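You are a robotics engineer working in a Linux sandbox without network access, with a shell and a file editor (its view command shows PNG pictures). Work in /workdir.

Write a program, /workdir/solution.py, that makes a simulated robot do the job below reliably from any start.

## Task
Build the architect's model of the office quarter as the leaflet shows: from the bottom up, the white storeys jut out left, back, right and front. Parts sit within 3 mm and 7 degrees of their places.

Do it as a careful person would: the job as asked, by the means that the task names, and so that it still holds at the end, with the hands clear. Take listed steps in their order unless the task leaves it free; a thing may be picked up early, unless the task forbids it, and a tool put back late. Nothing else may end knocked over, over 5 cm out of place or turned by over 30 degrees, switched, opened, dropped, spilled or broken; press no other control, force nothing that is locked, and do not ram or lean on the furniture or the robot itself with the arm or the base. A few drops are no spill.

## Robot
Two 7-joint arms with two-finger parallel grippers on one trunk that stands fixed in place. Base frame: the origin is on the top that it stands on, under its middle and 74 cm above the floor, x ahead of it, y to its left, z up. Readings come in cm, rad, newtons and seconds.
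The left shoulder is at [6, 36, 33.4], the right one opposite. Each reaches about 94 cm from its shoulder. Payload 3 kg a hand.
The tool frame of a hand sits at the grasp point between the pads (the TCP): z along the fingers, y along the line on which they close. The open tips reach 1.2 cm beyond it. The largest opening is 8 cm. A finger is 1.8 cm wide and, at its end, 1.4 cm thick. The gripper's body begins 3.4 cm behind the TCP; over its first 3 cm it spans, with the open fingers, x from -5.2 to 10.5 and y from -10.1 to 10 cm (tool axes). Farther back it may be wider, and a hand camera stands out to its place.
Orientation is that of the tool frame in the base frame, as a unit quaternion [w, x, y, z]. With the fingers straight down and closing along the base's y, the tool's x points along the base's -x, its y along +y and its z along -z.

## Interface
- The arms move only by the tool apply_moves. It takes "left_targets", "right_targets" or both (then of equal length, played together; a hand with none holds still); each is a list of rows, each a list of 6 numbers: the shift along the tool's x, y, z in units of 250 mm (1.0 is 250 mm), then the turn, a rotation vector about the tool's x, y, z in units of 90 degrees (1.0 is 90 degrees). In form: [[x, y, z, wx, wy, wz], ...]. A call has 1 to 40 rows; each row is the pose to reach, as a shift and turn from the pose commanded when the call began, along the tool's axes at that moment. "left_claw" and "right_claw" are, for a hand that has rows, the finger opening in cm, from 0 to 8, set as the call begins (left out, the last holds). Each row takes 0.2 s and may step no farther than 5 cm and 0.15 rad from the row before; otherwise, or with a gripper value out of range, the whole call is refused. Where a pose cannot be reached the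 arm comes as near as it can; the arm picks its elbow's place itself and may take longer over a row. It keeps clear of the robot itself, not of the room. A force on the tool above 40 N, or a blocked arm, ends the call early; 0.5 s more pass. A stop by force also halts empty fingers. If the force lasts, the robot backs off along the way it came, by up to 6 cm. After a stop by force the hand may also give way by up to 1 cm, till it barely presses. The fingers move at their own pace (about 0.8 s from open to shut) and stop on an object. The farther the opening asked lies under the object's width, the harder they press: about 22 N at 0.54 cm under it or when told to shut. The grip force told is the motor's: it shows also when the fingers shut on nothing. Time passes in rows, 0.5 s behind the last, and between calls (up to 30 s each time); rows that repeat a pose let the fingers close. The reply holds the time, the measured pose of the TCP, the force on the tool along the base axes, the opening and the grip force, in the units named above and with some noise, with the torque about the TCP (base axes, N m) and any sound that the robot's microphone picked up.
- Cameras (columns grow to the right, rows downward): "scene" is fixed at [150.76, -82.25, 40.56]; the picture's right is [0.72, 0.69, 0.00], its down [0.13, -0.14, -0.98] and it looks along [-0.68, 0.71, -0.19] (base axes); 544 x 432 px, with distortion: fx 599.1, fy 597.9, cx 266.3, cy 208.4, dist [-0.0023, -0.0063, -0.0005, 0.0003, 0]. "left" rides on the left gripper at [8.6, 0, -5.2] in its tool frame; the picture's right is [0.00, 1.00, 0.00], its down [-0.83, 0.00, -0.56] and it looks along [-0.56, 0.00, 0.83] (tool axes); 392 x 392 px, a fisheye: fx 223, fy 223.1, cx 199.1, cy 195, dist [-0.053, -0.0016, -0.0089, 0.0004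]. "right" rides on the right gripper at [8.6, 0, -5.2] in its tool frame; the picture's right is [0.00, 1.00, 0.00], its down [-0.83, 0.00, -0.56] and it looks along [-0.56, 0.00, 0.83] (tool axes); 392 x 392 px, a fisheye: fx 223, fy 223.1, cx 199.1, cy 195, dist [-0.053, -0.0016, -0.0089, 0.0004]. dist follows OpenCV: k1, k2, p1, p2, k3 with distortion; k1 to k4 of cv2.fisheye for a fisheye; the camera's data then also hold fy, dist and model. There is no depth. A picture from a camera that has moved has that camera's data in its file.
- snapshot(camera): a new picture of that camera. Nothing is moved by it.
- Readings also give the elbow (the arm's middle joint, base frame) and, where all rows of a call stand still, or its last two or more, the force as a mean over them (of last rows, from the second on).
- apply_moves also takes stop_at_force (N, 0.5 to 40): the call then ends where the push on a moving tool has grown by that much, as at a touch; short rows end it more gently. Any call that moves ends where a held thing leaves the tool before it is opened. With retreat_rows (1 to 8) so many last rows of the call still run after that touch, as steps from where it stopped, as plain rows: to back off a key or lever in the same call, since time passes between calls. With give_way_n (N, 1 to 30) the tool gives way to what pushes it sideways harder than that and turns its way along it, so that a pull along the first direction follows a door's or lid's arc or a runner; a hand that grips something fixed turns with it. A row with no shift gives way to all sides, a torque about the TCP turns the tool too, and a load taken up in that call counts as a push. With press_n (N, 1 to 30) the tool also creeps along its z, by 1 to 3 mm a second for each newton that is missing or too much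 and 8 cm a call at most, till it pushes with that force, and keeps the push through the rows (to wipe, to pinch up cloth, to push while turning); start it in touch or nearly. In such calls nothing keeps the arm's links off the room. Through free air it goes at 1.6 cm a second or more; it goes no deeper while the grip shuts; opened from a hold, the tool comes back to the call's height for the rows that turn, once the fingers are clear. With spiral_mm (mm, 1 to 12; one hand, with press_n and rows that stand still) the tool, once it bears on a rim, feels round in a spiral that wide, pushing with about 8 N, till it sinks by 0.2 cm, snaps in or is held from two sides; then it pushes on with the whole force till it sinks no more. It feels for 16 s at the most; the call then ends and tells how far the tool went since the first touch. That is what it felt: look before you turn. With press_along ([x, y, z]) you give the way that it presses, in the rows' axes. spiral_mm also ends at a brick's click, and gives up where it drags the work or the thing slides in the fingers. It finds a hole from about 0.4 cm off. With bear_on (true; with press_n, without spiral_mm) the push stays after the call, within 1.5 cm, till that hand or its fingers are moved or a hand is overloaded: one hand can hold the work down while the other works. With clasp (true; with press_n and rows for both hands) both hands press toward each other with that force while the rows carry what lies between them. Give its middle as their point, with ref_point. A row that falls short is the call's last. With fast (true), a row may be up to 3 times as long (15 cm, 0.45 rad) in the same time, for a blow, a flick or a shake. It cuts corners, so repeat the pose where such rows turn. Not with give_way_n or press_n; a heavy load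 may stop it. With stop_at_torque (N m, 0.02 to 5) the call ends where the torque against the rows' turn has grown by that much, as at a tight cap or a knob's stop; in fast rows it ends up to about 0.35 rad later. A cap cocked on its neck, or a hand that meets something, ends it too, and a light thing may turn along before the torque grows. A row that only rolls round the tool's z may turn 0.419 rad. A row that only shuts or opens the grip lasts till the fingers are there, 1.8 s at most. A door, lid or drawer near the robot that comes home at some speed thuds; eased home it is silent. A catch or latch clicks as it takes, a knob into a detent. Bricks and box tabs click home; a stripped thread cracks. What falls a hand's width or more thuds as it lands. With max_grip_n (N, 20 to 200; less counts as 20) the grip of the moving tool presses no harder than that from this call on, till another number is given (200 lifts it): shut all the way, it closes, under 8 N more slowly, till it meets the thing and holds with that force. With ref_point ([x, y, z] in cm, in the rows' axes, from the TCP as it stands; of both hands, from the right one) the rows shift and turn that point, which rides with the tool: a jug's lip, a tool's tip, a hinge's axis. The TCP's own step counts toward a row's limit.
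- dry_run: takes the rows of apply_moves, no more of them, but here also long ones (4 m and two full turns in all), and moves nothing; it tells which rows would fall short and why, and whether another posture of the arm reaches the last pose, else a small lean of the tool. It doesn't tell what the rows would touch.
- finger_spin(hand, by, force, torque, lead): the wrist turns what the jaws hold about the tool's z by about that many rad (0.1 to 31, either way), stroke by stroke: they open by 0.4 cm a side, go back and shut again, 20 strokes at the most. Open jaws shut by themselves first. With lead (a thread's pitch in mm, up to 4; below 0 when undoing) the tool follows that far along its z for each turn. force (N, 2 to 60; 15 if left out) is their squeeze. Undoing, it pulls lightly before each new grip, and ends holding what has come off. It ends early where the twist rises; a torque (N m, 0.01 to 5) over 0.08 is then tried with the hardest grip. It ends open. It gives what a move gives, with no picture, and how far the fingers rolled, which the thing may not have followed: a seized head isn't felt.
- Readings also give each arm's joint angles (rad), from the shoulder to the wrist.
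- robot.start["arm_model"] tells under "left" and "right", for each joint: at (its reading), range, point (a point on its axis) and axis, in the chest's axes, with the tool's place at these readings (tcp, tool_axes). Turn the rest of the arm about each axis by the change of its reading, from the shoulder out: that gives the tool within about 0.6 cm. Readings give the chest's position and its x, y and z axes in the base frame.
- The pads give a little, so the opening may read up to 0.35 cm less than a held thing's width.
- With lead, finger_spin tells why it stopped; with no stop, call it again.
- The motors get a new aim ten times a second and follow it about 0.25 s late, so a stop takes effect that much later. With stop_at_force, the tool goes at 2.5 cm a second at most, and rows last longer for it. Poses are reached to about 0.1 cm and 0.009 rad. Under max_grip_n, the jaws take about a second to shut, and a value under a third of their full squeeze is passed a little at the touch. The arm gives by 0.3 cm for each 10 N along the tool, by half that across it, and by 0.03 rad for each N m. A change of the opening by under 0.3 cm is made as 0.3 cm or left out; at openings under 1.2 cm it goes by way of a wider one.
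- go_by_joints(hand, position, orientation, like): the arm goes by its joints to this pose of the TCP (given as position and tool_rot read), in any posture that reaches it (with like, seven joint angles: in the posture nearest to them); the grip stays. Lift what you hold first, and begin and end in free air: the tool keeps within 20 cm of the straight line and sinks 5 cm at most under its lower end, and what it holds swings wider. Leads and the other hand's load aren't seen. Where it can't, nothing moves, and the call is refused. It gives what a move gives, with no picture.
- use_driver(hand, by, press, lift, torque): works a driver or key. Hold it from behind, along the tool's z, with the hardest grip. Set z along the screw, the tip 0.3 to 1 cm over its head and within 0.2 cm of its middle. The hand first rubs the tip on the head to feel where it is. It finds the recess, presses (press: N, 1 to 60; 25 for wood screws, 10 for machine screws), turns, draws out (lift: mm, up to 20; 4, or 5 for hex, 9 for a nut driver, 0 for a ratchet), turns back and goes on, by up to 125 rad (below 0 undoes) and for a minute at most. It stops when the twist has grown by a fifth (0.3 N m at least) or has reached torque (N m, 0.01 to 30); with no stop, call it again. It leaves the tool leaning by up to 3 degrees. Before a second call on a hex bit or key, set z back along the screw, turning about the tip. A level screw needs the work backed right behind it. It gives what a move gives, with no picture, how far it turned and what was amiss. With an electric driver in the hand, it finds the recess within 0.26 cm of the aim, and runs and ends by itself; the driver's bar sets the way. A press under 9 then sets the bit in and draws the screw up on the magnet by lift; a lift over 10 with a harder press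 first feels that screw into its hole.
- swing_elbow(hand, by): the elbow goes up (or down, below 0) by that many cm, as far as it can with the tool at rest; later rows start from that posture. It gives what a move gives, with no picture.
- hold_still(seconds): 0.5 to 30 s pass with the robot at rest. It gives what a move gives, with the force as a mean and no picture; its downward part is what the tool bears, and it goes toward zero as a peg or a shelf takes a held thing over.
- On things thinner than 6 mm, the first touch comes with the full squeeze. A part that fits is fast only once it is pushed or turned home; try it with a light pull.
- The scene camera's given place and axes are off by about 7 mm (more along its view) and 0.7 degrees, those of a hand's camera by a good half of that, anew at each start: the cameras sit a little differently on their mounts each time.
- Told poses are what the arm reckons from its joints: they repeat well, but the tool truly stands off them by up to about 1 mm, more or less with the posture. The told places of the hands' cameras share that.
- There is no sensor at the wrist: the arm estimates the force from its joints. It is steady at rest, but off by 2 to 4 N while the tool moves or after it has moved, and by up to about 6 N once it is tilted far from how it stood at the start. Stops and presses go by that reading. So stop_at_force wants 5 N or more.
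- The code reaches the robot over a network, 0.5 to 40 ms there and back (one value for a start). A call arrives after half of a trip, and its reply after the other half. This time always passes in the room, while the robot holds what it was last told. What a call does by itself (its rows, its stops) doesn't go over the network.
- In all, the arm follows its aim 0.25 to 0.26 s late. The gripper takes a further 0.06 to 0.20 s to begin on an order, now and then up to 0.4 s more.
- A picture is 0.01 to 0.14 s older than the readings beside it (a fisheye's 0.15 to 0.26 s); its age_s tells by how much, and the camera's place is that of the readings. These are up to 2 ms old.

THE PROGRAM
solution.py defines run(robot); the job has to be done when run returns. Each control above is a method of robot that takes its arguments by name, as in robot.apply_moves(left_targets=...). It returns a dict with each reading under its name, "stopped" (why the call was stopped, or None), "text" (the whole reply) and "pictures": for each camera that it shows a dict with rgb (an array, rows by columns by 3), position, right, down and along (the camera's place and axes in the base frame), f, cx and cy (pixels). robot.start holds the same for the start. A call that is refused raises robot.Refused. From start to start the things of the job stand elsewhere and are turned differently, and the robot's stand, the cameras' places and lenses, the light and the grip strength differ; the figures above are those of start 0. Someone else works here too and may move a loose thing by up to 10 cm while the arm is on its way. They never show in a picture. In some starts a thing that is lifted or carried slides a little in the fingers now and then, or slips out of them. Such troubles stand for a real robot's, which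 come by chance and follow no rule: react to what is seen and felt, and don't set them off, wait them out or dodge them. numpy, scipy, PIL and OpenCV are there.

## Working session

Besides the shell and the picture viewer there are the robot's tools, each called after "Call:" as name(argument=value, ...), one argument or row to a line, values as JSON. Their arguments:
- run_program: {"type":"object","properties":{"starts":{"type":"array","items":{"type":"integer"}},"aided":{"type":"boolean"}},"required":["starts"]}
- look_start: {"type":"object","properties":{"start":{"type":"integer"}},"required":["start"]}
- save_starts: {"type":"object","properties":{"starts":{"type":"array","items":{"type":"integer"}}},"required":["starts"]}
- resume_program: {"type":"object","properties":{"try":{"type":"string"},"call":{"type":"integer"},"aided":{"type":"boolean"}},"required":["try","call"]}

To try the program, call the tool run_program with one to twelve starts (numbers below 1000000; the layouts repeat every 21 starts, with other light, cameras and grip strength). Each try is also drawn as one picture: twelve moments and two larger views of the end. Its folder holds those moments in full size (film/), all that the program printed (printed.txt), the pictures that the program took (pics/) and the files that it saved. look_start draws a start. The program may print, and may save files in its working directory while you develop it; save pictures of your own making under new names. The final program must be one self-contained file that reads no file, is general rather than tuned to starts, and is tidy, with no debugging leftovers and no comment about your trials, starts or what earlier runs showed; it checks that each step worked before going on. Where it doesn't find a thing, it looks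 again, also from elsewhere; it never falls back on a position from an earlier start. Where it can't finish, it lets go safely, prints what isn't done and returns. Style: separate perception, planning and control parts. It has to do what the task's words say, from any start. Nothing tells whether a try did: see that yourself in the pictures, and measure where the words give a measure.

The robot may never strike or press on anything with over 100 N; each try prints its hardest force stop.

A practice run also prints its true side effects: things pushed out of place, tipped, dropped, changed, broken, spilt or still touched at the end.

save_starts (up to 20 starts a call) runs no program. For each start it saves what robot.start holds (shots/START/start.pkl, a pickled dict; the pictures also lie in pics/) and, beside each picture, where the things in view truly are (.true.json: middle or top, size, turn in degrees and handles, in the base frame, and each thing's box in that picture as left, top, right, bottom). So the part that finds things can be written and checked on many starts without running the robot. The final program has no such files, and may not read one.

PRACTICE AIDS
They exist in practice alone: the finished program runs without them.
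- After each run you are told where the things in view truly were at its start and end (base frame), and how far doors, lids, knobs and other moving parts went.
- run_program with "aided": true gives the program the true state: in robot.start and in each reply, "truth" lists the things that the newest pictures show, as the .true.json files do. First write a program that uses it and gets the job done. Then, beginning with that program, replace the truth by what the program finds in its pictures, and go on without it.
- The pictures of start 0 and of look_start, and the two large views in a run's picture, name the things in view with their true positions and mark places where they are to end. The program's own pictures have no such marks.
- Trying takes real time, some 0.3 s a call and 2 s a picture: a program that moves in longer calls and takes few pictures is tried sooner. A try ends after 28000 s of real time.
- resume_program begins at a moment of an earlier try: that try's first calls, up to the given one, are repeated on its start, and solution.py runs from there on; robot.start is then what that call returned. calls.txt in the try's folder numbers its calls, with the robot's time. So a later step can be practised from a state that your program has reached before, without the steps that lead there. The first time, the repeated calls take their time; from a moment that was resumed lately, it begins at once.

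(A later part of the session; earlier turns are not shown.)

```bash
cd /workdir && cat src/2_kit.py
```

```text
# ======================================================================================
# The kit: shapes of the parts and the leaflet's steps
# ======================================================================================

# Paints as (brightness, warmth, greenness) against the plinth's grey, see colour_tones().
PAINTS = {
    "grey": (0.0, 0.0, 0.0), "river": (-0.29, -0.31, 0.07), "lawn": (-0.31, 0.09, 0.275),
    "plot": (-0.26, -0.02, 0.0), "clay": (-0.29, 0.175, -0.05), "sand": (-0.2, 0.06, 0.03),
    "hole": (-1.8, 0.1, 0.0), "walnut": (-1.2, 0.2, -0.02), "board": (-0.35, 0.15, 0.026),
    "rack": (-0.7, 0.25, 0.02), "paper": (-0.25, 0.075, 0.0), "white": (-0.1, -0.01, 0.0),
    "glass": (-1.0, -0.13, 0.02), "slate": (-1.05, -0.055, -0.034), "lit": (-0.8, 0.3, 0.1),
    "orange": (-0.9, 0.45, -0.11), "pane": (-0.6, 0.1, 0.0), "navy": (-0.95, -0.32, -0.09),
    "cream": (-0.35, 0.085, 0.046), "teal": (-0.8, -0.28, 0.31), "red": (-1.1, 0.46, -0.4),
    "green": (-0.85, 0.07, 0.39), "leaf": (-0.95, 0.04, 0.51), "yellow": (-0.65, 0.49, 0.33),
    "bark": (-1.0, 0.25, 0.0), "steel": (-0.4, 0.0, -0.01),
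    "mirror": (-0.5, 0.05, 0.005),
}
PAINT_INDEX = {name: index for index, name in enumerate(PAINTS)}
UNKNOWN_PAINT = -1

# A place to pinch a part. For a round part closing is None: any direction across its axis.
# The pads' middles may stay short of the point by each of the setbacks.
Grip = namedtuple("Grip", "point closing width cost setbacks")


class Shape:
    """A rigid thing: convex solids, edges and outlines to look for, painted spots and grips.

    Each edge sample holds, for the two faces that meet there, the normal, the paint and a vector
    across the face to its next feature.
    """

    def __init__(self, name, symmetry=1, spacing=0.4):
        self.name, self.symmetry, self.spacing = name, symmetry, spacing
        self.solids, self.outlines, self.grips, self.skin_rows = [], [], [], []
        self.edge_rows, self.spot_rows = [], []

    @property
    def is_round(self):
        return self.symmetry == 0

    @property
    def is_peg(self):
        return self.is_round and np.ptp(self.corners[:, 2]) > np.ptp(self.corners[:, 0])

    def along(self, start, end, margin=0.25):
        length = np.linalg.norm(np.subtract(end, start))
        count = max(1, int(round((length - 2 * margin) / self.spacing)))
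        steps = (margin + (np.arange(count) + 0.5) / count * (length - 2 * margin)) / length
        return np.asarray(start) + steps[:, None] * np.subtract(end, start)

    def add_edge(self, points, tangent, normals, across, paints, weight=1.0):
        paints = [PAINT_INDEX[paint] for paint in paints]
        self.edge_rows += [(point, tangent, normals, across, paints, weight) for point in points]

    def add_spots(self, points, normal, paint):
        self.spot_rows += [(point, normal, PAINT_INDEX[paint]) for point in points]

    def add_box(self, low, high, paint, glazed=0.0, spots=True):
        """A box. Up to the height that is glazed, only a narrow rim of its sides has the paint."""
        low, high = np.array(low, float), np.array(high, float)
        self.solids.append(Solid.box(low, high))
        size, axes = high - low, np.eye(3)
        for (a, b), side_a, side_b in itertools.product([(0, 1), (0, 2), (1, 2)], (-1, 1), (-1, 1)):
            run = 3 - a - b
            start = low.copy()
            start[a], start[b] = (low, high)[side_a > 0][a], (low, high)[side_b > 0][b]
            for point in self.along(start, start + axes[run] * size[run], min(0.25, size[run] / 4)):
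                rim = 0.28 if glazed and point[2] <= glazed else np.inf
                across = [-side_b * axes[b] * min(rim, size[b]), -side_a * axes[a] * min(rim if b < 2 else np.inf, size[a])]
                self.add_edge([point], axes[run], [side_a * axes[a], side_b * axes[b]], across, [paint, paint])
        for axis, side in itertools.product(range(3 if spots else 0), (-1, 1)):
            shares = [(np.arange(n) + 0.5) / n for n in np.clip(np.round(size / 1.1), 1, 6)]
            shares[axis] = [float(side > 0)]
            points = low + size * list(itertools.product(*shares))
            self.add_spots(points[(axis == 2) | (points[:, 2] > glazed)], side * axes[axis], paint)

    def add_round(self, profile, paint, weight=1.0, sides=32):
        """A convex body of revolution about z, from (radius, height) pairs."""
        self.solids.append(Solid.lathe(profile))
        self.outlines.append((Solid.lathe(profile, sides).corners, PAINT_INDEX[paint], weight))
        closed = [(0, profile[0][1])] + list(profile) + [(0, profile[-1][1])]
        for (r0, z0), (r1, z1) in zip(closed, closed[1:]):
            self.skin_rows += [(r0, 0, z) for z in np.arange(z0, z1, 0.5)]
            radius = (r0 + r1) / 2 if z0 != z1 else 0.7 * max(r0, r1)
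            count = int(round(2 * np.pi * radius * np.hypot(r1 - r0, z1 - z0) / 0.35))
            for angle in np.arange(min(count, 20)) * 2 * np.pi / max(1, min(count, 20)):
                out = np.array([np.cos(angle), np.sin(angle), 0])
                self.add_spots([out * radius + EZ * (z0 + z1) / 2], unit(out * (z1 - z0) + EZ * (r0 - r1)), paint)

    def ring(self, centre, radius):
        count = max(8, int(round(2 * np.pi * radius / self.spacing)))
        for angle in np.arange(count) * 2 * np.pi / count:
            out = np.array([np.cos(angle), np.sin(angle), 0])
            yield np.asarray(centre) + radius * out, out, np.cross(EZ, out)

    def add_rim(self, radius, height, top, side):
        """The sharp edge between a round body's top and its side."""
        for point, out, tangent in self.ring((0, 0, height), radius):
            self.add_edge([point], tangent, [EZ, out], [-0.6 * radius * out, -0.6 * EZ], [top, side], 0.7)

    def add_disc(self, centre, radius, paint, ground, normal=EZ):
        for point, out, tangent in self.ring(centre, radius):
            self.add_edge([point], tangent, [normal, normal], [-2 * radius * out, out], [paint, ground])

    def add_panel(self, centre, half_a, half_b, paint, ground, ends=True):
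        """A painted rectangle that faces along half_a x half_b."""
        centre, half_a, half_b = (np.array(v, float) for v in (centre, half_a, half_b))
        normal = unit(np.cross(half_a, half_b))
        for run, out in [(half_a, half_b), (half_a, -half_b), (half_b, half_a), (half_b, -half_a)][:4 if ends else 2]:
            points = self.along(centre + out - run, centre + out + run, min(0.25, np.linalg.norm(run) / 2))
            self.add_edge(points, unit(run), [normal, normal], [-2 * out, unit(out)], [paint, ground])

    def add_windows(self, middle, half, height, rows, paint, wall):
        """Rows of windows round the four sides of a box, up to a height."""
        pitch = (height - 0.16) / rows
        for row, out in itertools.product(range(rows), (EX, EY, -EX, -EY)):
            centre = middle + out * (*half, 0) + EZ * (0.08 + (row + 0.475) * pitch)
            self.add_panel(centre, np.cross(EZ, out) * (half[0] - 0.19, half[1] - 0.19, 0), EZ * 0.285 * pitch, paint, wall)

    def add_stud(self, centre, half, paint, weight=0.5):
        """A chamfered stud; half is its radius, or its half length and half width."""
        layers = [(0, 0), (0, STUD_HEIGHT - 0.18), (0.18, STUD_HEIGHT)]
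        if np.isscalar(half):
            corners = Solid.lathe([(half - inset, z) for inset, z in layers]).corners
        else:
            corners = np.array([(sx * (half[0] - inset), sy * (half[1] - inset), z)
                                for inset, z in layers for sx in (-1, 1) for sy in (-1, 1)])
        self.solids.append(Solid(corners + centre))
        self.outlines.append((corners + centre, PAINT_INDEX[paint], weight))

    def add_socket(self, half, paint):
        if np.isscalar(half):
            self.add_disc((0, 0, 0), half, paint, paint, -EZ)
        else:
            self.add_panel((0, 0, 0), EY * half[1], EX * half[0], paint, paint)

    def buried(self, points, depth):
        return np.any([solid.distance(points) < -depth for solid in self.solids], axis=0)

    def finish(self, main_paint=None):
        """Packs the samples into arrays, without those at the joints between solids."""
        columns = [np.array(column) for column in zip(*self.edge_rows)] or \
            [np.zeros((0,) + size, kind) for size, kind in
             [((3,), float), ((3,), float), ((2, 3), float), ((2, 3), float), ((2,), int), ((), float)]]
        points, _, normals, across = columns[:4]
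        joint = np.zeros(len(points), bool)
        for face in range(2):
            joint |= self.buried(points + 0.05 * normals[:, face] + 0.05 * unit(across[:, face]), 0.01)
        self.edge_points, self.edge_tangents, self.edge_normals, self.edge_across, self.edge_paints, \
            self.edge_weights = (column[~joint] for column in columns)
        points, normals, paints = (np.array(column) for column in zip(*self.spot_rows))
        free = ~self.buried(points + 0.05 * normals, 0.0)
        self.spot_points, self.spot_normals, self.spot_paints = points[free], normals[free], paints[free]
        self.corners = np.vstack([solid.corners for solid in self.solids])
        self.centre = (self.corners.min(0) + self.corners.max(0)) / 2
        self.radius = np.linalg.norm(self.corners - self.centre, axis=1).max()
        self.anchor = self.solids[0].centre
        self.main_paint = PAINT_INDEX.get(main_paint, np.bincount(self.spot_paints).argmax())
        self.skin = np.vstack([self.corners, self.edge_points[::2], *self.skin_rows])
        return self


STUD_HEIGHT = 0.7
STUD, LONG_STUD = (0.75, 0.75), (2.5, 0.75)
BOARD_TOP, RACK_TOP, PLINTH_TOP = 0.9, 2.4, 1.8
TOWER_SITE, WING_SITE, HALL_SITE, BRIDGE_SITE = (-6.0, 3.5), (6.8, 6.0), (7.8, -5.5), (0.0, -5.0)
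TREE_SITES = [(7.0, 0.4), (-10.0, -7.4), (-10.0, -3.4), (-5.8, -7.4)]
PEG_RADIUS, HOLE_RADIUS = 0.27, 0.3
TREE_DEPTH, BRIDGE_DEPTH, SPIRE_DEPTH = 1.1, 0.8, 0.9
LEAFLET_LEAN, LEAFLET_FOOT = turn(EX, -30), 0.68


def make_block(name, size, paint, symmetry, stud=STUD, socket=STUD, windows=None, jut=0.0):
    """A block with its socket at the origin; it juts out along x by so much more than the other way.

    Its windows are given as the height that they fill, the number of rows and their paint.
    """
    shape = Shape(name, symmetry)
    half = np.array(size[:2]) / 2
    low, high = (jut / 2 - half[0], -half[1], 0), (jut / 2 + half[0], half[1], size[2])
    shape.add_box(low, high, paint, glazed=windows[0] if windows else 0)
    if windows:
        shape.add_windows((jut / 2, 0, 0), half, *windows, paint)
    shape.add_socket(np.add(socket, 0.07), paint)
    if stud:
        shape.add_stud((0, 0, size[2]), stud, paint)
    for axis, closing in enumerate(np.eye(3)):
        offsets = [[0] if other in (axis, 2) else [step for step in (0, -1.2, 1.2, -2.4, 2.4) if abs(step) < half[other] - 0.4]
                   for other in range(3)]
        shape.grips += [Grip(shape.solids[0].centre + offset, closing, size[axis], 0.4 * np.linalg.norm(offset) + (axis == 2), (0, 0.4, 0.8))
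                        for offset in itertools.product(*offsets) if size[axis] < 7]
    return shape


def make_storey():
    return make_block("storey", (7.6, 5, 2.4), "white", 1, windows=(2.4, 2, "glass"), jut=2.6).finish()


def make_lobby():
    return make_block("lobby block", (5.6, 5.6, 2.2), "slate", 4, windows=(2.2, 1, "lit")).finish()


def make_garden():
    return make_block("roof garden", (5, 5, 1.6), "green", 4).finish()


def make_top():
    shape = make_block("tower top", (3.4, 3.4, 2.4), "yellow", 4, stud=None, windows=(1.2, 1, "glass"))
    shape.add_disc((0, 0, 2.4), HOLE_RADIUS, "hole", "yellow")
    return shape.finish()


def make_wing():
    return make_block("wing floor", (9, 4.4, 2), "orange", 2, LONG_STUD, LONG_STUD, (2, 2, "pane")).finish()


def make_roof():
    return make_block("solar roof", (9, 4.4, 1.5), "navy", 2, None, LONG_STUD).finish()


def make_hall():
    shape = Shape("round hall", 0)
    shape.add_round([(2.5, 0), (2.5, 2.2)], "cream")
    shape.add_rim(2.5, 2.2, "cream", "cream")
    shape.add_stud((0, 0, 2.2), 0.75, "cream")
    shape.add_socket(0.82, "cream")
    shape.grips = [Grip((0, 0, 1.1), None, 5.0, 0, (0, 0.4, 0.8))]
    return shape.finish()


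def make_dome():
    shape = Shape("dome", 0)
    shape.add_round([(2.5, 0), (2.5, 0.9), (2.45, 1.35), (2.28, 1.85), (1.94, 2.32), (1.44, 2.68), (0.78, 2.92),
                     (0.05, 3.0)], "teal")
    shape.add_socket(0.82, "teal")
    shape.grips = [Grip((0, 0, 0.75), None, 5.0, 0, (0, 0.4, 0.6))]
    return shape.finish()


def make_bridge():
    shape = Shape("footbridge", 2, 0.3)
    shape.add_box((-3.6, -1, 2.0), (3.6, 1, 2.8), "red")
    for side in (-1, 1):
        shape.add_box((side * 2.6 - 0.6, -1, 0.15), (side * 2.6 + 0.6, 1, 2.0), "red")
        shape.solids.append(Solid.box((side * 2.6 - 0.45, -0.85, 0), (side * 2.6 + 0.45, 0.85, 0.15)))
        shape.add_box((-3.6, side * 0.9 - 0.1, 2.8), (3.6, side * 0.9 + 0.1, 3.3), "red")
        shape.grips += [Grip((side * 1.3, 0, 2.5), EY, 2.0, 0.6, (0, 0.4)), Grip((side * 2.6, 0, 2.3), EY, 2.0, 1.2, (0, 0.4)),
                        Grip((side * 2.6, 0, 1.65), EZ, 3.3, 2.0, (0, 0.2)), Grip((side * 0.7, 0, 2.65), EZ, 1.3, 2.0, (0, 0.2))]
    shape.grips += [Grip((0, 0, 2.5), EY, 2.0, 0, (0, 0.4)), Grip((0, 0, 2.5), EX, 7.2, 2.0, (0, 0.2, 0.4))]
    return shape.finish()


def make_tree():
    shape = Shape("tree", 0, 0.25)
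    shape.add_round([(0.5, 2.2), (1.0, 2.55), (1.15, 3.2), (1.15, 3.7), (1.02, 4.3), (0.65, 4.8), (0.05, 5.0)], "leaf")
    shape.add_round([(0.17, 0), (PEG_RADIUS, 0.12), (PEG_RADIUS, 2.2)], "bark")
    shape.grips = [Grip((0, 0, 3.45), None, 2.3, 0, (0, 0.4)), Grip((0, 0, 0.95), None, 0.54, 1.0, (0, 0.45)),
                   Grip((0, 0, 0.4), None, 0.54, 2.0, (0, 0.45))]
    return shape.finish()


def make_spire():
    shape = Shape("spire", 0, 0.25)
    shape.add_round([(0.7, 0.9), (0.7, 2.3)], "mirror")
    shape.add_round([(0.17, 0), (PEG_RADIUS, 0.12), (PEG_RADIUS, 0.9)], "mirror")
    shape.add_round([(PEG_RADIUS, 2.3), (0.16, 5.6)], "mirror")
    shape.add_rim(0.7, 2.3, "steel", "mirror")
    shape.add_spots([point for point, _, _ in shape.ring((0, 0, 2.3), 0.48)], EZ, "steel")
    shape.grips = [Grip((0, 0, 1.9), None, 1.4, 0, (0, 0.45)), Grip((0, 0, 2.15), None, 1.4, 0.5, (0, 0.45)),
                   Grip((0, 0, -0.2), None, 0.54, 2.0, (0, 0.45))]
    return shape.finish("steel")


def make_plinth():
    shape = Shape("plinth", 1, 0.7)
    shape.solids.append(Solid.box((-12, -9.5, 0), (12, 9.5, PLINTH_TOP)))

    def paint(x, y, half_x, half_y, name, ground="grey", ends=True):
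        shape.add_panel((x, y, PLINTH_TOP), EY * half_y, -EX * half_x, name, ground, ends)
        spots = [(x + a * half_x, y + b * half_y, PLINTH_TOP) for a in (-0.7, 0.7) for b in (-0.7, -0.2, 0.2, 0.7)]
        shape.add_spots(spots, EZ, name)

    shape.add_panel((0, 0, PLINTH_TOP), EX * 11.85, EY * 9.35, "grey", "walnut")
    paint(0, 0, 1.2, 9.35, "river", ends=False)
    paint(*TOWER_SITE, 3.0, 3.0, "plot")
    paint(*WING_SITE, 4.6, 2.3, "clay")
    paint(6.75, 0.4, 4.75, 1.8, "lawn")
    paint(-7.75, -5.4, 3.75, 3.6, "lawn")
    for side in (-1, 1):
        shape.add_panel((2.6 * side, BRIDGE_SITE[1], PLINTH_TOP), EX * 0.65, EY * 1.05, "hole", "grey")
    shape.add_disc((*HALL_SITE, PLINTH_TOP), 2.6, "sand", "grey")
    for site in TREE_SITES:
        shape.add_disc((*site, PLINTH_TOP), HOLE_RADIUS, "hole", "lawn")
    shape.add_spots([(x, y, PLINTH_TOP) for x, y in [(-10.5, 8), (-6, 8), (-2, 8), (-10.5, 3), (-2, 3), (-10.5, -0.5),
                                                     (-2.5, -1), (-2.5, -8), (3, -8), (3.5, -2.5), (11, -8.5)]], EZ, "grey")
    for site, half in [(TOWER_SITE, STUD), (WING_SITE, LONG_STUD), (HALL_SITE, 0.75)]:
        shape.add_stud((*site, PLINTH_TOP), half, "plot", 0.2)
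    return shape.finish()


def make_board():
    """The board that the kit lies on, with the rack for the trees and the spire."""
    shape = Shape("board", 1, 1.2)
    shape.add_box((-36.55, -15.95, 0), (36.75, 15.95, BOARD_TOP), "board")
    shape.spacing = 0.6
    shape.add_box((-12.05, -13.2, BOARD_TOP), (12.95, -10.8, RACK_TOP), "rack")
    holes = 5.5 * np.arange(5) - 10.55
    for x in holes:
        shape.add_disc((x, -12, RACK_TOP), HOLE_RADIUS, "hole", "rack")
    shape.finish()
    shape.solids[1:] = [Solid.box((-12.05, y - 0.42, 0), (12.95, y + 0.42, RACK_TOP)) for y in (-12.78, -11.22)]
    shape.solids += [Solid.box((x0, -13.2, 0), (x1, -10.8, RACK_TOP))
                     for x0, x1 in zip([-12.05, *holes + 0.36], [*holes - 0.36, 12.95])]
    return shape


def make_leaflet():
    """The leaflet on its stand, with its origin in the middle of its lower edge and z up its page."""
    shape = Shape("leaflet", 1, 1.2)
    shape.add_box((-21, 0, 0), (21, 0.4, 29.7), "paper", spots=False)
    shape.add_spots([(x, 0, z) for x in np.linspace(-20, 20, 9) for z in (0.6, 1.2)], -EY, "paper")
    shape.add_spots([(x, 0, z) for x in (-20.3, 20.3) for z in np.linspace(3, 24, 8)], -EY, "paper")
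    shape.finish()
    page = shape.corners @ LEAFLET_LEAN.T
    shape.solids = [Solid(np.r_[page, page * (1, 1, 0) - EZ * LEAFLET_FOOT] @ LEAFLET_LEAN)]
    return shape


BOARD, LEAFLET = make_board(), make_leaflet()
PLINTH, WING, ROOF, HALL, DOME = make_plinth(), make_wing(), make_roof(), make_hall(), make_dome()
BRIDGE, TREE, LOBBY, STOREY = make_bridge(), make_tree(), make_lobby(), make_storey()
GARDEN, TOP, SPIRE = make_garden(), make_top(), make_spire()



# A step of the leaflet: the part's place in the plinth's frame (x to the right, y to the back),
# the index of the step whose part carries it, and how far it sinks over a stud or into a hole.
Step = namedtuple("Step", "name shape place carrier depth")


def leaflet_steps():
    steps = []

    def stack(site, layers):
        height, carrier = PLINTH_TOP, None
        for name, shape, yaw in layers:
            depth = {TREE: TREE_DEPTH, BRIDGE: BRIDGE_DEPTH, SPIRE: SPIRE_DEPTH}.get(shape)
            steps.append(Step(name, shape, pose((*site, height - (depth or 0)), turn(EZ, yaw)), carrier, depth or STUD_HEIGHT))
            height, carrier = height + shape.solids[0].corners[:, 2].max(), len(steps) - 1

    stack(WING_SITE, [("lower wing floor", WING, 0), ("upper wing floor", WING, 0), ("solar roof", ROOF, 0)])
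    stack(HALL_SITE, [("round hall", HALL, 0), ("dome", DOME, 0)])
    stack(BRIDGE_SITE, [("footbridge", BRIDGE, 0)])
    for number, site in enumerate(TREE_SITES, 1):
        stack(site, [(f"tree {number}", TREE, 0)])
    stack(TOWER_SITE, [("lobby block", LOBBY, 0), ("storey jutting left", STOREY, 180), ("storey jutting back", STOREY, 90),
                       ("storey jutting right", STOREY, 0), ("storey jutting front", STOREY, -90),
                       ("roof garden", GARDEN, 0), ("tower top", TOP, 0), ("spire", SPIRE, 0)])
    return steps


STEPS = leaflet_steps()
```

```bash
cd /workdir && cat src/3_perception.py
```

```text
# ======================================================================================
# Perception
# ======================================================================================

# The hand camera as built, in the tool frame; its columns are right, down and along.
CAMERA_MOUNT = pose((8.6, 0, -5.2), turn(EY, -34.25) @ turn(EZ, 90))
EDGE_DIRECTIONS = 8
FOCAL_LENGTH = 223
TONE_AXES = np.array([[1 / 3, 1 / 3, 1 / 3], [0.5, 0, -0.5], [-0.5, 1, -0.5]], np.float32)
PAINT_TONES = np.array(list(PAINTS.values()), np.float32)
PAINT_SPREADS = np.c_[np.full(len(PAINTS), 0.5),
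                      0.07 + 0.15 * np.hypot(PAINT_TONES[:, 1], PAINT_TONES[:, 2]),
                      0.022 + 0.15 * np.hypot(PAINT_TONES[:, 1], PAINT_TONES[:, 2])].astype(np.float32)
PAINT_SPREADS[PAINT_INDEX["mirror"]] *= 1.6


def colour_tones(rgb):
    """Brightness, warmth and greenness on a log scale, where a change of light is only a shift."""
    return np.log(np.asarray(rgb, np.float32) + 8) @ TONE_AXES.T


def paint_match(tones, paints):
    """How well tones agree with paints, from 0 to 1."""
    return np.exp(-0.5 * np.sum(((tones - PAINT_TONES[paints]) / PAINT_SPREADS[paints]) ** 2, -1))


def finger_solids(opening, margin=0.0):
    """The two fingers in the tool frame, each as pad, slanted shank and root."""
    solids = []
    for side in (-1, 1):
        def layer(z, inner, outer, half):
            return [(x * (half + margin), side * (opening / 2 + y), z)
                    for x in (-1, 1) for y in (inner, outer + margin)]
        solids.append(Solid(layer(1.22 + margin, 0, 1.42, 0.9) + layer(-0.6 - margin, 0, 1.5, 0.92)))
        solids.append(Solid(layer(-0.5, 0.9 - margin, 1.5, 0.95) + layer(-2.2, 1.3 - margin, 2.62, 1.05)))
        solids.append(Solid(layer(-2.1, 1.0 - margin, 2.62, 1.05) + layer(-3.5, 1.0 - margin, 2.62, 1.05)))
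    return solids


class Camera:
    """What is learned about a hand's camera: its true seat on the mount and its white."""

    def __init__(self):
        self.correction = np.eye(4)
        self.white = None


class View:
    """One picture of a hand camera, with its lens and the hand's own outline."""

    def __init__(self, picture, camera, tool, opening):
        self.camera, self.tool = camera, tool
        self.rgb = cv2.GaussianBlur(picture["rgb"].astype(np.float32), (0, 0), 0.6)
        self.raw_tones = colour_tones(cv2.GaussianBlur(self.rgb, (0, 0), 0.5))
        self.focal = np.array([picture["f"], picture["fy"]])
        self.middle = np.array([picture["cx"], picture["cy"]])
        self.distortion = np.asarray(picture["dist"], float)
        axes = Rotation.from_matrix(np.c_[picture["right"], picture["down"], picture["along"]]).as_matrix()
        self.told = pose(tool[:3, 3], axes @ CAMERA_MOUNT[:3, :3].T) @ CAMERA_MOUNT
        own = finger_solids(opening, 0.12) + [Solid.box((-2.6, -10.3, -10), (2.6, 10.3, -3.25))]
        self.blockers = [solid.placed(tool) for solid in own]
        self.paint_maps = {}
        if camera.white is None:
            pixels = self.raw_tones[40:250, 60:330].reshape(-1, 3)
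            camera.white = np.median(pixels[pixels[:, 0] > np.percentile(pixels[:, 0], 80)], axis=0)

    @property
    def frame(self):
        return self.told @ self.camera.correction

    @property
    def eye(self):
        return self.frame[:3, 3]

    def project(self, points):
        frame = self.frame
        local = (points - frame[:3, 3]) @ frame[:3, :3]
        off_axis = np.hypot(local[..., 0], local[..., 1]) + 1e-9
        angle = np.arctan2(off_axis, local[..., 2]).clip(0, 1.3)
        square, k = angle * angle, self.distortion
        bent = angle * (1 + square * (k[0] + square * (k[1] + square * (k[2] + square * k[3]))))
        return self.middle + self.focal * local[..., :2] * (bent / off_axis)[..., None]

    def covers(self, pixels, margin=4):
        size = np.array(self.rgb.shape[1::-1]) - 1
        inside = np.all((pixels > margin) & (pixels < size - margin), axis=-1)
        return inside & (np.linalg.norm((pixels - self.middle) / self.focal, axis=-1) < 0.96 - margin / self.focal[0])

    def sees(self, points, solids=()):
        seen = self.covers(self.project(points))
        if seen.any():
            eye, middle = self.eye, points.mean(0)
            spread, ray = np.linalg.norm(points - middle, axis=1).max(), middle - eye
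            solids = [*self.blockers, *solids]
            offsets = np.array([solid.centre for solid in solids]) - eye
            aside = np.linalg.norm(offsets - np.clip(offsets @ ray / (ray @ ray), 0, 1)[:, None] * ray, axis=1)
            for solid, gap in zip(solids, aside):
                if gap < solid.radius + spread:
                    seen &= ~solid.hides(eye, points)
        return seen

    @staticmethod
    def sample(image, pixels):
        pixels = pixels.astype(np.float32)
        return cv2.remap(image, pixels[..., 0], pixels[..., 1], cv2.INTER_LINEAR, borderMode=cv2.BORDER_REPLICATE)

    def tones(self, pixels):
        return self.sample(self.raw_tones, pixels) - self.camera.white

    @cached_property
    def edge_field(self):
        """Edge clarity per pixel, and the cosine and sine of twice the edge normal's angle."""
        dx, dy = (cv2.Sobel(self.rgb, -1, *order, ksize=1) for order in ((1, 0), (0, 1)))
        xx, yy, xy = (dx * dx).sum(2), (dy * dy).sum(2), (dx * dy).sum(2)
        square = (xx + yy) / (0.03 * self.rgb.sum(2) + 5) ** 2
        return square / (square + 1), (xx - yy) / (xx + yy + 1e-6), 2 * xy / (xx + yy + 1e-6)

    @cached_property
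    def edge_maps(self):
        """How clear an edge lies near each pixel, for each of several directions."""
        clarity, cosine, sine = self.edge_field
        maps = [clarity * (cosine * np.cos(angle) + sine * np.sin(angle)).clip(0) ** 2
                for angle in np.arange(EDGE_DIRECTIONS, dtype=np.float32) * 2 * np.pi / EDGE_DIRECTIONS]
        return np.array([255 * cv2.GaussianBlur(cv2.dilate(m, np.ones((2, 2))), (0, 0), 1.0) for m in maps], np.uint8)

    def paint_map(self, paint):
        if paint not in self.paint_maps:
            self.paint_maps[paint] = (255 * np.sqrt(paint_match(self.raw_tones - self.camera.white, paint))).astype(np.uint8)
        return self.paint_maps[paint]

    def seed_map(self, shape):
        """High where the shape's paint is ringed by edges of all directions."""
        blur = 5 * shape.solids[0].radius
        clarity, cosine, sine = self.edge_field
        clarity, cosine, sine = (cv2.GaussianBlur(clarity * part, (0, 0), blur) for part in (1, cosine, sine))
        paint = cv2.GaussianBlur((self.paint_map(shape.main_paint) / np.float32(255)) ** 2, (0, 0), blur / 2)
        return paint * np.sqrt((clarity - np.hypot(cosine, sine) - 0.02).clip(0))


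def outline_samples(shape, eye):
    """Samples along the outlines of a shape's rounded solids, as seen from an eye in its frame."""
    rows = []
    for corners, paint, weight in shape.outlines:
        middle = corners.mean(0)
        ahead = unit(middle - eye)
        basis = rotation_onto(EZ, ahead)
        local = (corners - eye) @ basis
        flat = (local[:, :2] / local[:, 2:] * np.linalg.norm(middle - eye)).astype(np.float32)
        loop = cv2.convexHull(flat, returnPoints=False)[:, 0]
        loop = np.r_[loop, loop[0]]
        arc = np.r_[0, np.cumsum(np.linalg.norm(np.diff(flat[loop], axis=0), axis=1))]
        count = max(6, int(arc[-1] / shape.spacing))
        at = (np.arange(count) + 0.5) * arc[-1] / count
        points, before, after = (np.stack([np.interp((at + step) % arc[-1], arc, corners[loop, axis])
                                           for axis in range(3)], 1) for step in (0, -0.06, 0.06))
        tangents = unit(after - before)
        inward = unit(np.cross(tangents, points - eye))
        inward *= 2 * np.sum(inward * (middle - points), 1, keepdims=True)
        free = ~shape.buried(points - 0.06 * unit(inward), 0.0)
        paints = np.tile([paint, UNKNOWN_PAINT], (count, 1))
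        rows.append([column[free] for column in
                     (points, tangents, np.stack([inward, inward], 1), paints, np.full(count, weight))])
    return rows


def edge_samples(shape, eye):
    """Points, tangents, face vectors, paints and weights of the edges that face an eye in the shape's frame.

    Edges count less where they are foreshortened, crowded by the next one or alike on both sides.
    """
    facing = np.einsum("nfk,nk->nf", shape.edge_normals, eye - shape.edge_points) > 0
    paints = np.where(facing, shape.edge_paints, UNKNOWN_PAINT)
    shown = facing.any(1)
    rows = [[column[shown] for column in
             (shape.edge_points, shape.edge_tangents, shape.edge_across, paints, shape.edge_weights)]]
    columns = [np.concatenate(column) for column in zip(*rows, *outline_samples(shape, eye))]
    lifted = columns[0] + 0.05 * unit(eye - columns[0])
    clear = ~np.any([solid.hides(eye, lifted) for solid in shape.solids], axis=0)
    points, tangents, across, paints, weights = (column[clear] for column in columns)
    scale = FOCAL_LENGTH / np.linalg.norm(points - eye, axis=1)
    aside = np.cross(tangents, unit(points - eye))
    widths = np.abs(np.einsum("nfk,nk->nf", across, unit(aside))) * scale[:, None]
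    weights = weights * np.clip(np.linalg.norm(aside, axis=1) * scale * shape.spacing / 2.5, 0, 1)
    weights *= np.clip(np.where(paints != UNKNOWN_PAINT, widths, 9).min(1) / 2 - 0.4, 0.15, 1)
    weights *= np.where(paints[:, 0] == paints[:, 1], 0.3, 1)
    return points, tangents, across, paints, weights


def spot_weights(shape, eye):
    """How squarely each painted spot faces an eye in the shape's frame."""
    facing = np.sum(shape.spot_normals * unit(eye - shape.spot_points), 1).clip(0)
    return facing * ~np.any([solid.hides(eye, shape.spot_points) for solid in shape.solids], axis=0)


# Edge samples matched in a picture: pixels per cm across the edge, how far off the edge was found
# (pixels), how clear it was (0 to 1) and how much the sample counts.
Matches = namedtuple("Matches", "points gradients offsets clarity weights")


def match_edges(shape, frame, view, solids, reach):
    """Looks across each visible edge of the shape, up to reach pixels, for the picture's edge."""
    points, tangents, across, paints, weights = edge_samples(shape, transform(inverse(frame), view.eye))
    points = transform(frame, points)
    seen = view.sees(points, solids) if len(points) else np.zeros(0, bool)
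    if seen.sum() < 3:
        return None
    points, paints, weights = points[seen], paints[seen], weights[seen]
    tangents, across = tangents[seen] @ frame[:3, :3].T, across[seen] @ frame[:3, :3].T
    pixels = view.project(points)
    jacobian = (view.project(points[:, None] + 0.01 * np.eye(3)) - pixels[:, None]) / 0.01
    run = unit(np.einsum("nk,nkp->np", tangents, jacobian))
    normal = run[:, ::-1] * [1, -1]
    gradients = np.einsum("nkp,np->nk", jacobian, normal)
    widths = np.einsum("nfk,nk->nf", across, gradients)
    known = paints != UNKNOWN_PAINT

    steps = np.arange(-reach - 2, reach + 3)
    line = pixels[:, None] + steps[:, None] * normal[:, None]
    profile = sum(view.sample(view.rgb, line + shift * run[:, None]) for shift in (-1.0, 0.0, 1.0)) / 3
    slope = np.linalg.norm(profile[:, 2:] - profile[:, :-2], axis=2)
    contrast = slope / (0.03 * profile[:, 1:-1].sum(2) + 5)
    before, here, after = slope[:, :-2], slope[:, 1:-1], slope[:, 2:]
    clarity = (contrast ** 2 / (contrast ** 2 + 1))[:, 1:-1] * ((here >= before) & (here > after))
    tones = view.tones(line)
    for face in range(2):
        beside = np.where((widths[:, face] > 0)[:, None, None], tones[:, 4:], tones[:, :-4])
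        beyond = np.where((widths[:, face] > 0)[:, None, None], tones[:, :-4], tones[:, 4:])
        inner, outer = (paint_match(side, paints[:, face, None]) for side in (beside, beyond))
        agreement = (0.15 + 0.85 * np.sqrt(inner)) * np.clip(1 + inner - outer, 0.3, 1)
        clarity = clarity * np.where(known[:, face, None], agreement, 1) ** (1 / known.sum(1))[:, None]
    best = np.argmax(clarity * np.exp(-0.5 * (steps[2:-2] / (0.6 * reach)) ** 2), axis=1)
    rows = np.arange(len(best))
    before, here, after = before[rows, best], here[rows, best], after[rows, best]
    offsets = steps[2:-2][best] + np.clip(0.5 * (after - before) / (2 * here - before - after + 1e-6), -0.5, 0.5)
    return Matches(points, gradients, offsets, clarity[rows, best], weights)


def twist_rows(matches, centre):
    return np.c_[matches.gradients, np.cross(matches.points - centre, matches.gradients)]


def robust_weights(matches, residuals, scale):
    return matches.weights * matches.clarity / (1 + (residuals / scale) ** 2) ** 2 / (2 * scale) ** 2


def belief(shift, spin, axes=np.eye(3)):
    """The information matrix of a pose known to shift (cm) and spin (degrees), each per axis or for all."""
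    basis = np.kron(np.eye(2), axes)
    spreads = np.r_[np.broadcast_to(shift, 3), np.radians(np.broadcast_to(spin, 3))]
    return basis @ np.diag(spreads ** -2.0) @ basis.T


Fit = namedtuple("Fit", "frame score edges colour seen information")


def judge(shape, frame, views, solids):
    """How much of the shape's edges and paints the views show at this pose, and how much they could."""
    found = possible = painted = spots = 0.0
    for view in views:
        matches = match_edges(shape, frame, view, solids, 2)
        if matches is None:
            continue
        found += np.sum(matches.weights * matches.clarity * np.exp(-0.5 * (matches.offsets / 0.9) ** 2))
        possible += matches.weights.sum()
        points = transform(frame, shape.spot_points)
        facing = spot_weights(shape, transform(inverse(frame), view.eye)) * view.sees(points, solids)
        painted += facing @ paint_match(view.tones(view.project(points)[None])[0], shape.spot_paints) ** 0.5
        spots += facing.sum()
    edges, colour = found / (possible + 2), painted / (spots + 1e-6)
    return Fit(frame, edges * np.sqrt(colour), edges, colour, possible, None)


def fit(shape, frame, views, solids, prior, reaches=(6, 4, 3, 2, 2), expected=None):
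    """Moves a shape's pose onto the edges in the views, held by a prior about the expected pose."""
    expected = frame if expected is None else expected
    information = prior
    for reach in reaches:
        found = [m for m in (match_edges(shape, frame, view, solids, reach) for view in views) if m is not None]
        if not found:
            break
        matches = Matches(*(np.concatenate(column) for column in zip(*found)))
        centre = transform(frame, shape.centre)
        rows, pull = twist_rows(matches, centre), twist_between(frame, expected, shape.centre)
        twist = np.zeros(6)
        for scale in np.geomspace(reach, reach / 3.5, 4):
            weighted = rows.T * robust_weights(matches, matches.offsets - rows @ twist, scale)
            information = weighted @ rows + prior
            twist = np.linalg.solve(information, weighted @ matches.offsets + prior @ pull)
        frame = twisted(frame, twist, centre)
    return judge(shape, frame, views, solids)._replace(information=information)


def calibrate(plinth, views, solids):
    """Finds each camera's seat on its mount, and the plinth's pose, from views of the plinth.

    Each view may stand off by a little on its own, as the arm's told poses do.
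    """
    cameras = list(dict.fromkeys(view.camera for view in views))
    size = 6 + 6 * len(cameras) + 3 * len(views)
    prior = np.diag(np.r_[np.diag(belief((5, 5, 0.1), (0.1, 0.1, 10))),
                          np.tile(np.diag(belief(0.4, 0.5)), len(cameras)), np.full(3 * len(views), 0.04 ** -2)])
    total = np.zeros(size)
    for reach in (9, 7, 5, 3, 2, 2):
        found = []
        for index, view in enumerate(views):
            matches = match_edges(PLINTH, shifted(plinth, total[size - 3 * (index + 1):][:3]), view, solids, reach)
            if matches is None:
                continue
            rows = np.zeros((len(matches.points), size))
            rows[:, :6] = twist_rows(matches, plinth[:3, 3])
            first = 6 + 6 * cameras.index(view.camera)
            rows[:, first:first + 6] = -twist_rows(matches, view.eye) @ np.kron(np.eye(2), view.frame[:3, :3])
            rows[:, size - 3 * (index + 1):][:, :3] = matches.gradients
            found.append((*matches, rows))
        *columns, rows = (np.concatenate(column) for column in zip(*found))
        matches, step = Matches(*columns), np.zeros(size)
        for scale in np.geomspace(reach, reach / 3.5, 4):
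            weighted = rows.T * robust_weights(matches, matches.offsets - rows @ step, scale)
            step = np.linalg.solve(weighted @ rows + prior, weighted @ matches.offsets - prior @ total)
        total += step
        plinth = twisted(plinth, step[:6], plinth[:3, 3])
        for index, camera in enumerate(cameras):
            camera.correction = camera.correction @ twisted(np.eye(4), step[6 + 6 * index:][:6], np.zeros(3))
    return plinth, total, matches




def draw(weights, count):
    """Indices of count samples, spread over the weights."""
    total = np.cumsum(weights + 1e-9)
    return np.searchsorted(total, (np.arange(count) + 0.5) / count * total[-1])


@lru_cache(maxsize=None)
def template(shape, direction):
    """A fixed number of edge points, tangents, spots and paints, as seen from a direction in the shape's frame."""
    eye = shape.anchor + unit(direction) * (20 + shape.radius)
    points, tangents, _, _, weights = edge_samples(shape, eye)
    edges, spots = draw(weights, 48 + 4 * int(shape.radius)), draw(spot_weights(shape, eye), 16 + 2 * int(shape.radius))
    return points[edges] - shape.anchor, tangents[edges], shape.spot_points[spots] - shape.anchor, shape.spot_paints[spots]


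def rate_poses(shape, rotations, anchors, views):
    """Rough scores, by rotation and anchor place, of the shape in the views. The places lie close together."""
    middle = anchors.mean(0)
    edges = colour = 0.0
    for view in views:
        directions = np.rint(4 * unit(view.eye - middle) @ rotations).astype(int)
        points, tangents, spots, paints = map(np.array, zip(*(template(shape, tuple(d)) for d in directions.tolist())))
        points, tangents, spots = (vectors @ rotations.transpose(0, 2, 1) for vectors in (points, tangents, spots))
        pixels = view.project(middle + points)
        run = view.project(middle + points + 0.05 * tangents) - pixels
        layers = np.rint(np.arctan2(-run[..., 0], run[..., 1]) / np.pi * EDGE_DIRECTIONS).astype(int) % EDGE_DIRECTIONS
        height, width = view.rgb.shape[:2]
        shifts = np.rint(view.project(anchors) - view.project(middle)).astype(int) @ [1, width]

        def mean_of(maps, layers, pixels):
            shown = view.covers(pixels, 10)
            index = np.where(shown, layers * height * width + np.rint(pixels).astype(int) @ [1, width], 0)
            values = maps.take(index[..., None] + shifts, mode="clip").astype(np.float32)
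            return np.einsum("rm,rmn->rn", (shown / (shown.sum(1, keepdims=True) + 5) / 255).astype(np.float32), values)

        used, paint_layers = np.unique(paints, return_inverse=True)
        edges = edges + mean_of(view.edge_maps, layers, pixels)
        colour = colour + mean_of(np.array([view.paint_map(paint) for paint in used]),
                                  paint_layers.reshape(paints.shape), view.project(middle + spots))
    return edges * colour / len(views) ** 2


def grid(middle, reach, step):
    """Points on a level square about a middle."""
    steps = np.arange(-int(reach / step + 0.5), int(reach / step + 0.5) + 1) * step
    return np.array([(x, y, 0) for x in steps for y in steps]) + middle


def best_poses(shape, rotations, middles, reach, step, views):
    """For each rotation the best score and anchor place, out of squares of places about the middles."""
    squares = [grid(middle, reach, step) for middle in middles]
    scores = np.hstack([rate_poses(shape, rotations, square, views) for square in squares])
    return scores.max(1), np.vstack(squares)[scores.argmax(1)]


def anchored(shape, anchor, rotation):
    return pose(anchor - rotation @ shape.anchor, rotation)


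def yaws(step, start=0.0, end=360.0):
    return np.array([turn(EZ, yaw) for yaw in np.arange(start, end, step)])


@lru_cache(maxsize=None)
def rest_rotations(shape):
    """Rotations in which a part may lie about: on any face or, if it is round, with its axis any way."""
    step = np.degrees(0.6 / shape.radius)
    if shape.is_round:
        step *= 1 if shape.is_peg else 2
        return np.vstack([yaws(step / max(np.sin(np.radians(lean)), 0.01)) @ turn(EX, lean)
                          for lean in np.arange(0, 181, 15 if shape.is_peg else 30)])
    faces = [np.eye(3), turn(EX, 180), turn(EX, 90), turn(EY, 90), turn(EY, -90)][:4 if shape.symmetry < 4 else 3]
    return np.vstack([yaws(step, end=360 / (shape.symmetry if index < 2 else 1)) @ face for index, face in enumerate(faces)])


def lookalikes(shape, frame):
    """The poses that leave the shape's main body where it is but its studs and sockets elsewhere."""
    if shape.is_round:
        turns = [turn(EX, 180)]
    else:
        turns = [turn(EX, 180)] + [turn(EY, 180), turn(EZ, 180)] * (shape.symmetry == 1)
    return [frame @ anchored(shape, shape.anchor, rotation) for rotation in turns]


def best_views(views, point, solids, count):
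    """The nearest views that show a point, from places that are not all alike."""
    views = [view for view in views if view.covers(view.project(point), 25) and view.sees(point[None], solids)[0]]
    chosen = []
    while views and len(chosen) < count:
        def cost(view):
            ray = view.eye - point
            alike = max([np.exp(-degrees_between(ray, other.eye - point) / 12) for other in chosen], default=0)
            return np.linalg.norm(ray) * (1 + alike) / max(unit(ray)[2], 0.1)
        chosen.append(min(views, key=cost))
        views.remove(chosen[-1])
    return chosen


LEANS = np.array([np.eye(3)] + [turn((np.cos(a), np.sin(a), 0), lean) for lean, count in ((8, 6), (16, 10), (24, 12))
                                for a in np.arange(count) * 2 * np.pi / count])


def clearance(points, solids):
    """Each point's distance from the table and the solids, negative inside of them."""
    middle = points.mean(0)
    reach = np.linalg.norm(points - middle, axis=1).max() + 2
    near = [solid for solid in solids if np.linalg.norm(solid.centre - middle) < solid.radius + reach]
    return np.min([points[:, 2]] + [solid.distance(points) for solid in near], axis=0)


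def plausibility(shape, frame, solids):
    """Near 1 where a part rests on something, less where it would float or cut into things."""
    gaps = clearance(transform(frame, shape.skin), solids)
    plugged = (shape.skin[:, 2] < shape.plug + 0.3) & (shape.plug > 0) & (frame[2, 2] > 0.97)
    floating, cutting = max(gaps.min() - 0.1, 0), max(-gaps[~plugged].min() - 0.1, 0)
    return (0.5 + 0.5 * np.exp(-(floating / 0.4) ** 2)) * np.exp(-(cutting / 0.6) ** 2)


def settle(shape, frame, views, solids, reaches=(4, 3, 2, 2)):
    """Fits a loose part, both freely and as lying level on what is under it, and takes the likelier."""
    def rated(result, bonus=1.0):
        return result._replace(score=result.score * plausibility(shape, result.frame, solids) * bonus)

    free = rated(fit(shape, frame, views, solids, belief(0.7, 12), reaches))
    axis = 2 if shape.is_round else np.abs(free.frame[2, :3]).argmax()
    up = free.frame[:3, axis] * np.sign(free.frame[2, axis])
    if degrees_between(up, EZ) > (30 if shape is DOME else 8):
        return free
    level = anchored(shape, transform(free.frame, shape.anchor), rotation_onto(up, EZ) @ free.frame[:3, :3])
    foot = transform(level, shape.skin)[:, 2].min()
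    ground = min((0, BOARD_TOP, BOARD_TOP + PLINTH_TOP), key=lambda height: abs(height - foot))
    if abs(ground - foot) > 0.5:
        return free
    level = fit(shape, shifted(level, EZ * (ground - foot)), views, solids, belief((0.7, 0.7, 0.03), (0.1, 0.1, 12)), (3, 2))
    return max(free, rated(level, 1.04), key=lambda result: result.score)


def distinct_best(shape, rotations, scores, degrees, count):
    """Indices of the best scores, with rotations that differ by so much, or give another outline."""
    scores, least = scores.copy(), max(0.06, 0.8 * scores.max())
    while count > 0 and scores.max() > least:
        index, count = scores.argmax(), count - 1
        yield index
        cosines = np.einsum("rij,ij->rj", rotations, rotations[index])
        scores[(cosines[:, 2] if shape.is_round else np.abs(cosines).min(1)) > np.cos(np.radians(degrees))] = 0


def guesses(shape, seed, views):
    """Likely poses of a part whose anchor lies near a seed point, the best first."""
    rotations = rest_rotations(shape)
    scores, anchors = best_poses(shape, rotations, [seed + EZ * z for z in (-0.9, 0, 0.9)], 1.5, 0.3, views[:3])
    for index in distinct_best(shape, rotations, scores, 30, 3):
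        turned = np.vstack([LEANS @ turn(EZ, yaw) @ rotations[index] for yaw in (-6, 0, 6)])
        levels = [anchors[index] + EZ * z for z in (-0.6, -0.3, 0, 0.3, 0.6)]
        fine, places = best_poses(shape, turned, levels, 0.45, 0.15, views[:3])
        for best in distinct_best(shape, turned, fine, 10, 3):
            yield anchored(shape, places[best], turned[best])


def examine(shape, seed, views, solids):
    """The best fit of a part whose anchor lies near a seed point."""
    views = best_views(views, seed + EZ, solids, 4)
    fits = []
    for frame in guesses(shape, seed, views) if len(views) > 1 else ():
        fits.append(settle(shape, frame, views, solids))
        best = max(fits, key=lambda result: result.score)
        if best.score > SURE + 0.05 or best.score < DOUBTFUL - 0.2 + 0.06 * len(fits):
            break
    if not fits or best.score < DOUBTFUL / 2:
        return None
    flipped = [settle(shape, frame, views, solids, (2,)) for frame in lookalikes(shape, best.frame)]
    return max([best, *flipped], key=lambda result: result.score * (1.05 if result.frame[2, 2] > 0.8 else 1))


class Search:
    """Looks for parts at the points of a space, in a set of views."""

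    def __init__(self, views, points):
        self.views, self.points = views, points
        self.sights = []
        for view in views:
            near = np.flatnonzero(unit(view.eye - points)[:, 2] > 0.7)
            near = near[view.sees(points[near])]
            weights = np.linalg.norm(points[near] - view.eye, axis=1) ** -4.0
            self.sights.append((near, np.rint(view.project(points[near])).astype(int), weights))

    def promise(self, shape):
        total, weight = np.zeros((2, len(self.points)))
        for view, (near, pixels, weights) in zip(self.views, self.sights):
            total[near] += weights * view.seed_map(shape)[pixels[:, 1], pixels[:, 0]]
            weight[near] += weights
        return total / (weight + 40.0 ** -4)

    def find(self, shape, count, solids):
        """The best poses of up to count parts of a kind, outside of the solids of what is known."""
        promise = self.promise(shape)
        index = np.flatnonzero(promise > 0.25 * promise.max())
        promise, points = promise[index], self.points[index]
        for solid in solids:
            promise[solid.distance(points) < 0.3] = 0
        found = []
        for _ in range(12 + 6 * count):
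            if not promise.any() or sum(result.score > SURE for result in found) >= count:
                break
            seed = points[promise.argmax()]
            promise[np.abs(points - seed).max(1) < 1.6] = 0
            result = examine(shape, seed, self.views, solids)
            if DEBUG: print('   ', shape.name, seed, result and '%s %.2f %.2f %.2f' % (transform(result.frame, shape.centre), result.score, result.edges, result.colour))
            if result is None or result.score < DOUBTFUL:
                continue
            rivals = [other for other in found if same_place(shape, result.frame, other.frame)]
            if all(result.score > other.score for other in rivals):
                found = [other for other in found if not any(other is rival for rival in rivals)] + [result]
            if result.score > SURE:
                promise[shape.solids[0].distance(transform(inverse(result.frame), points)) < 1.0] = 0
        return sorted(found, key=lambda result: -result.score)[:count]


def same_place(shape, frame, other):
    """Whether two parts of a kind would cut into each other."""
    core = shape.anchor + 0.6 * (shape.solids[0].corners - shape.anchor)
    return shape.solids[0].distance(transform(inverse(other) @ frame, core)).min() < 0


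SURE, DOUBTFUL = 0.44, 0.22
DEBUG = False
```

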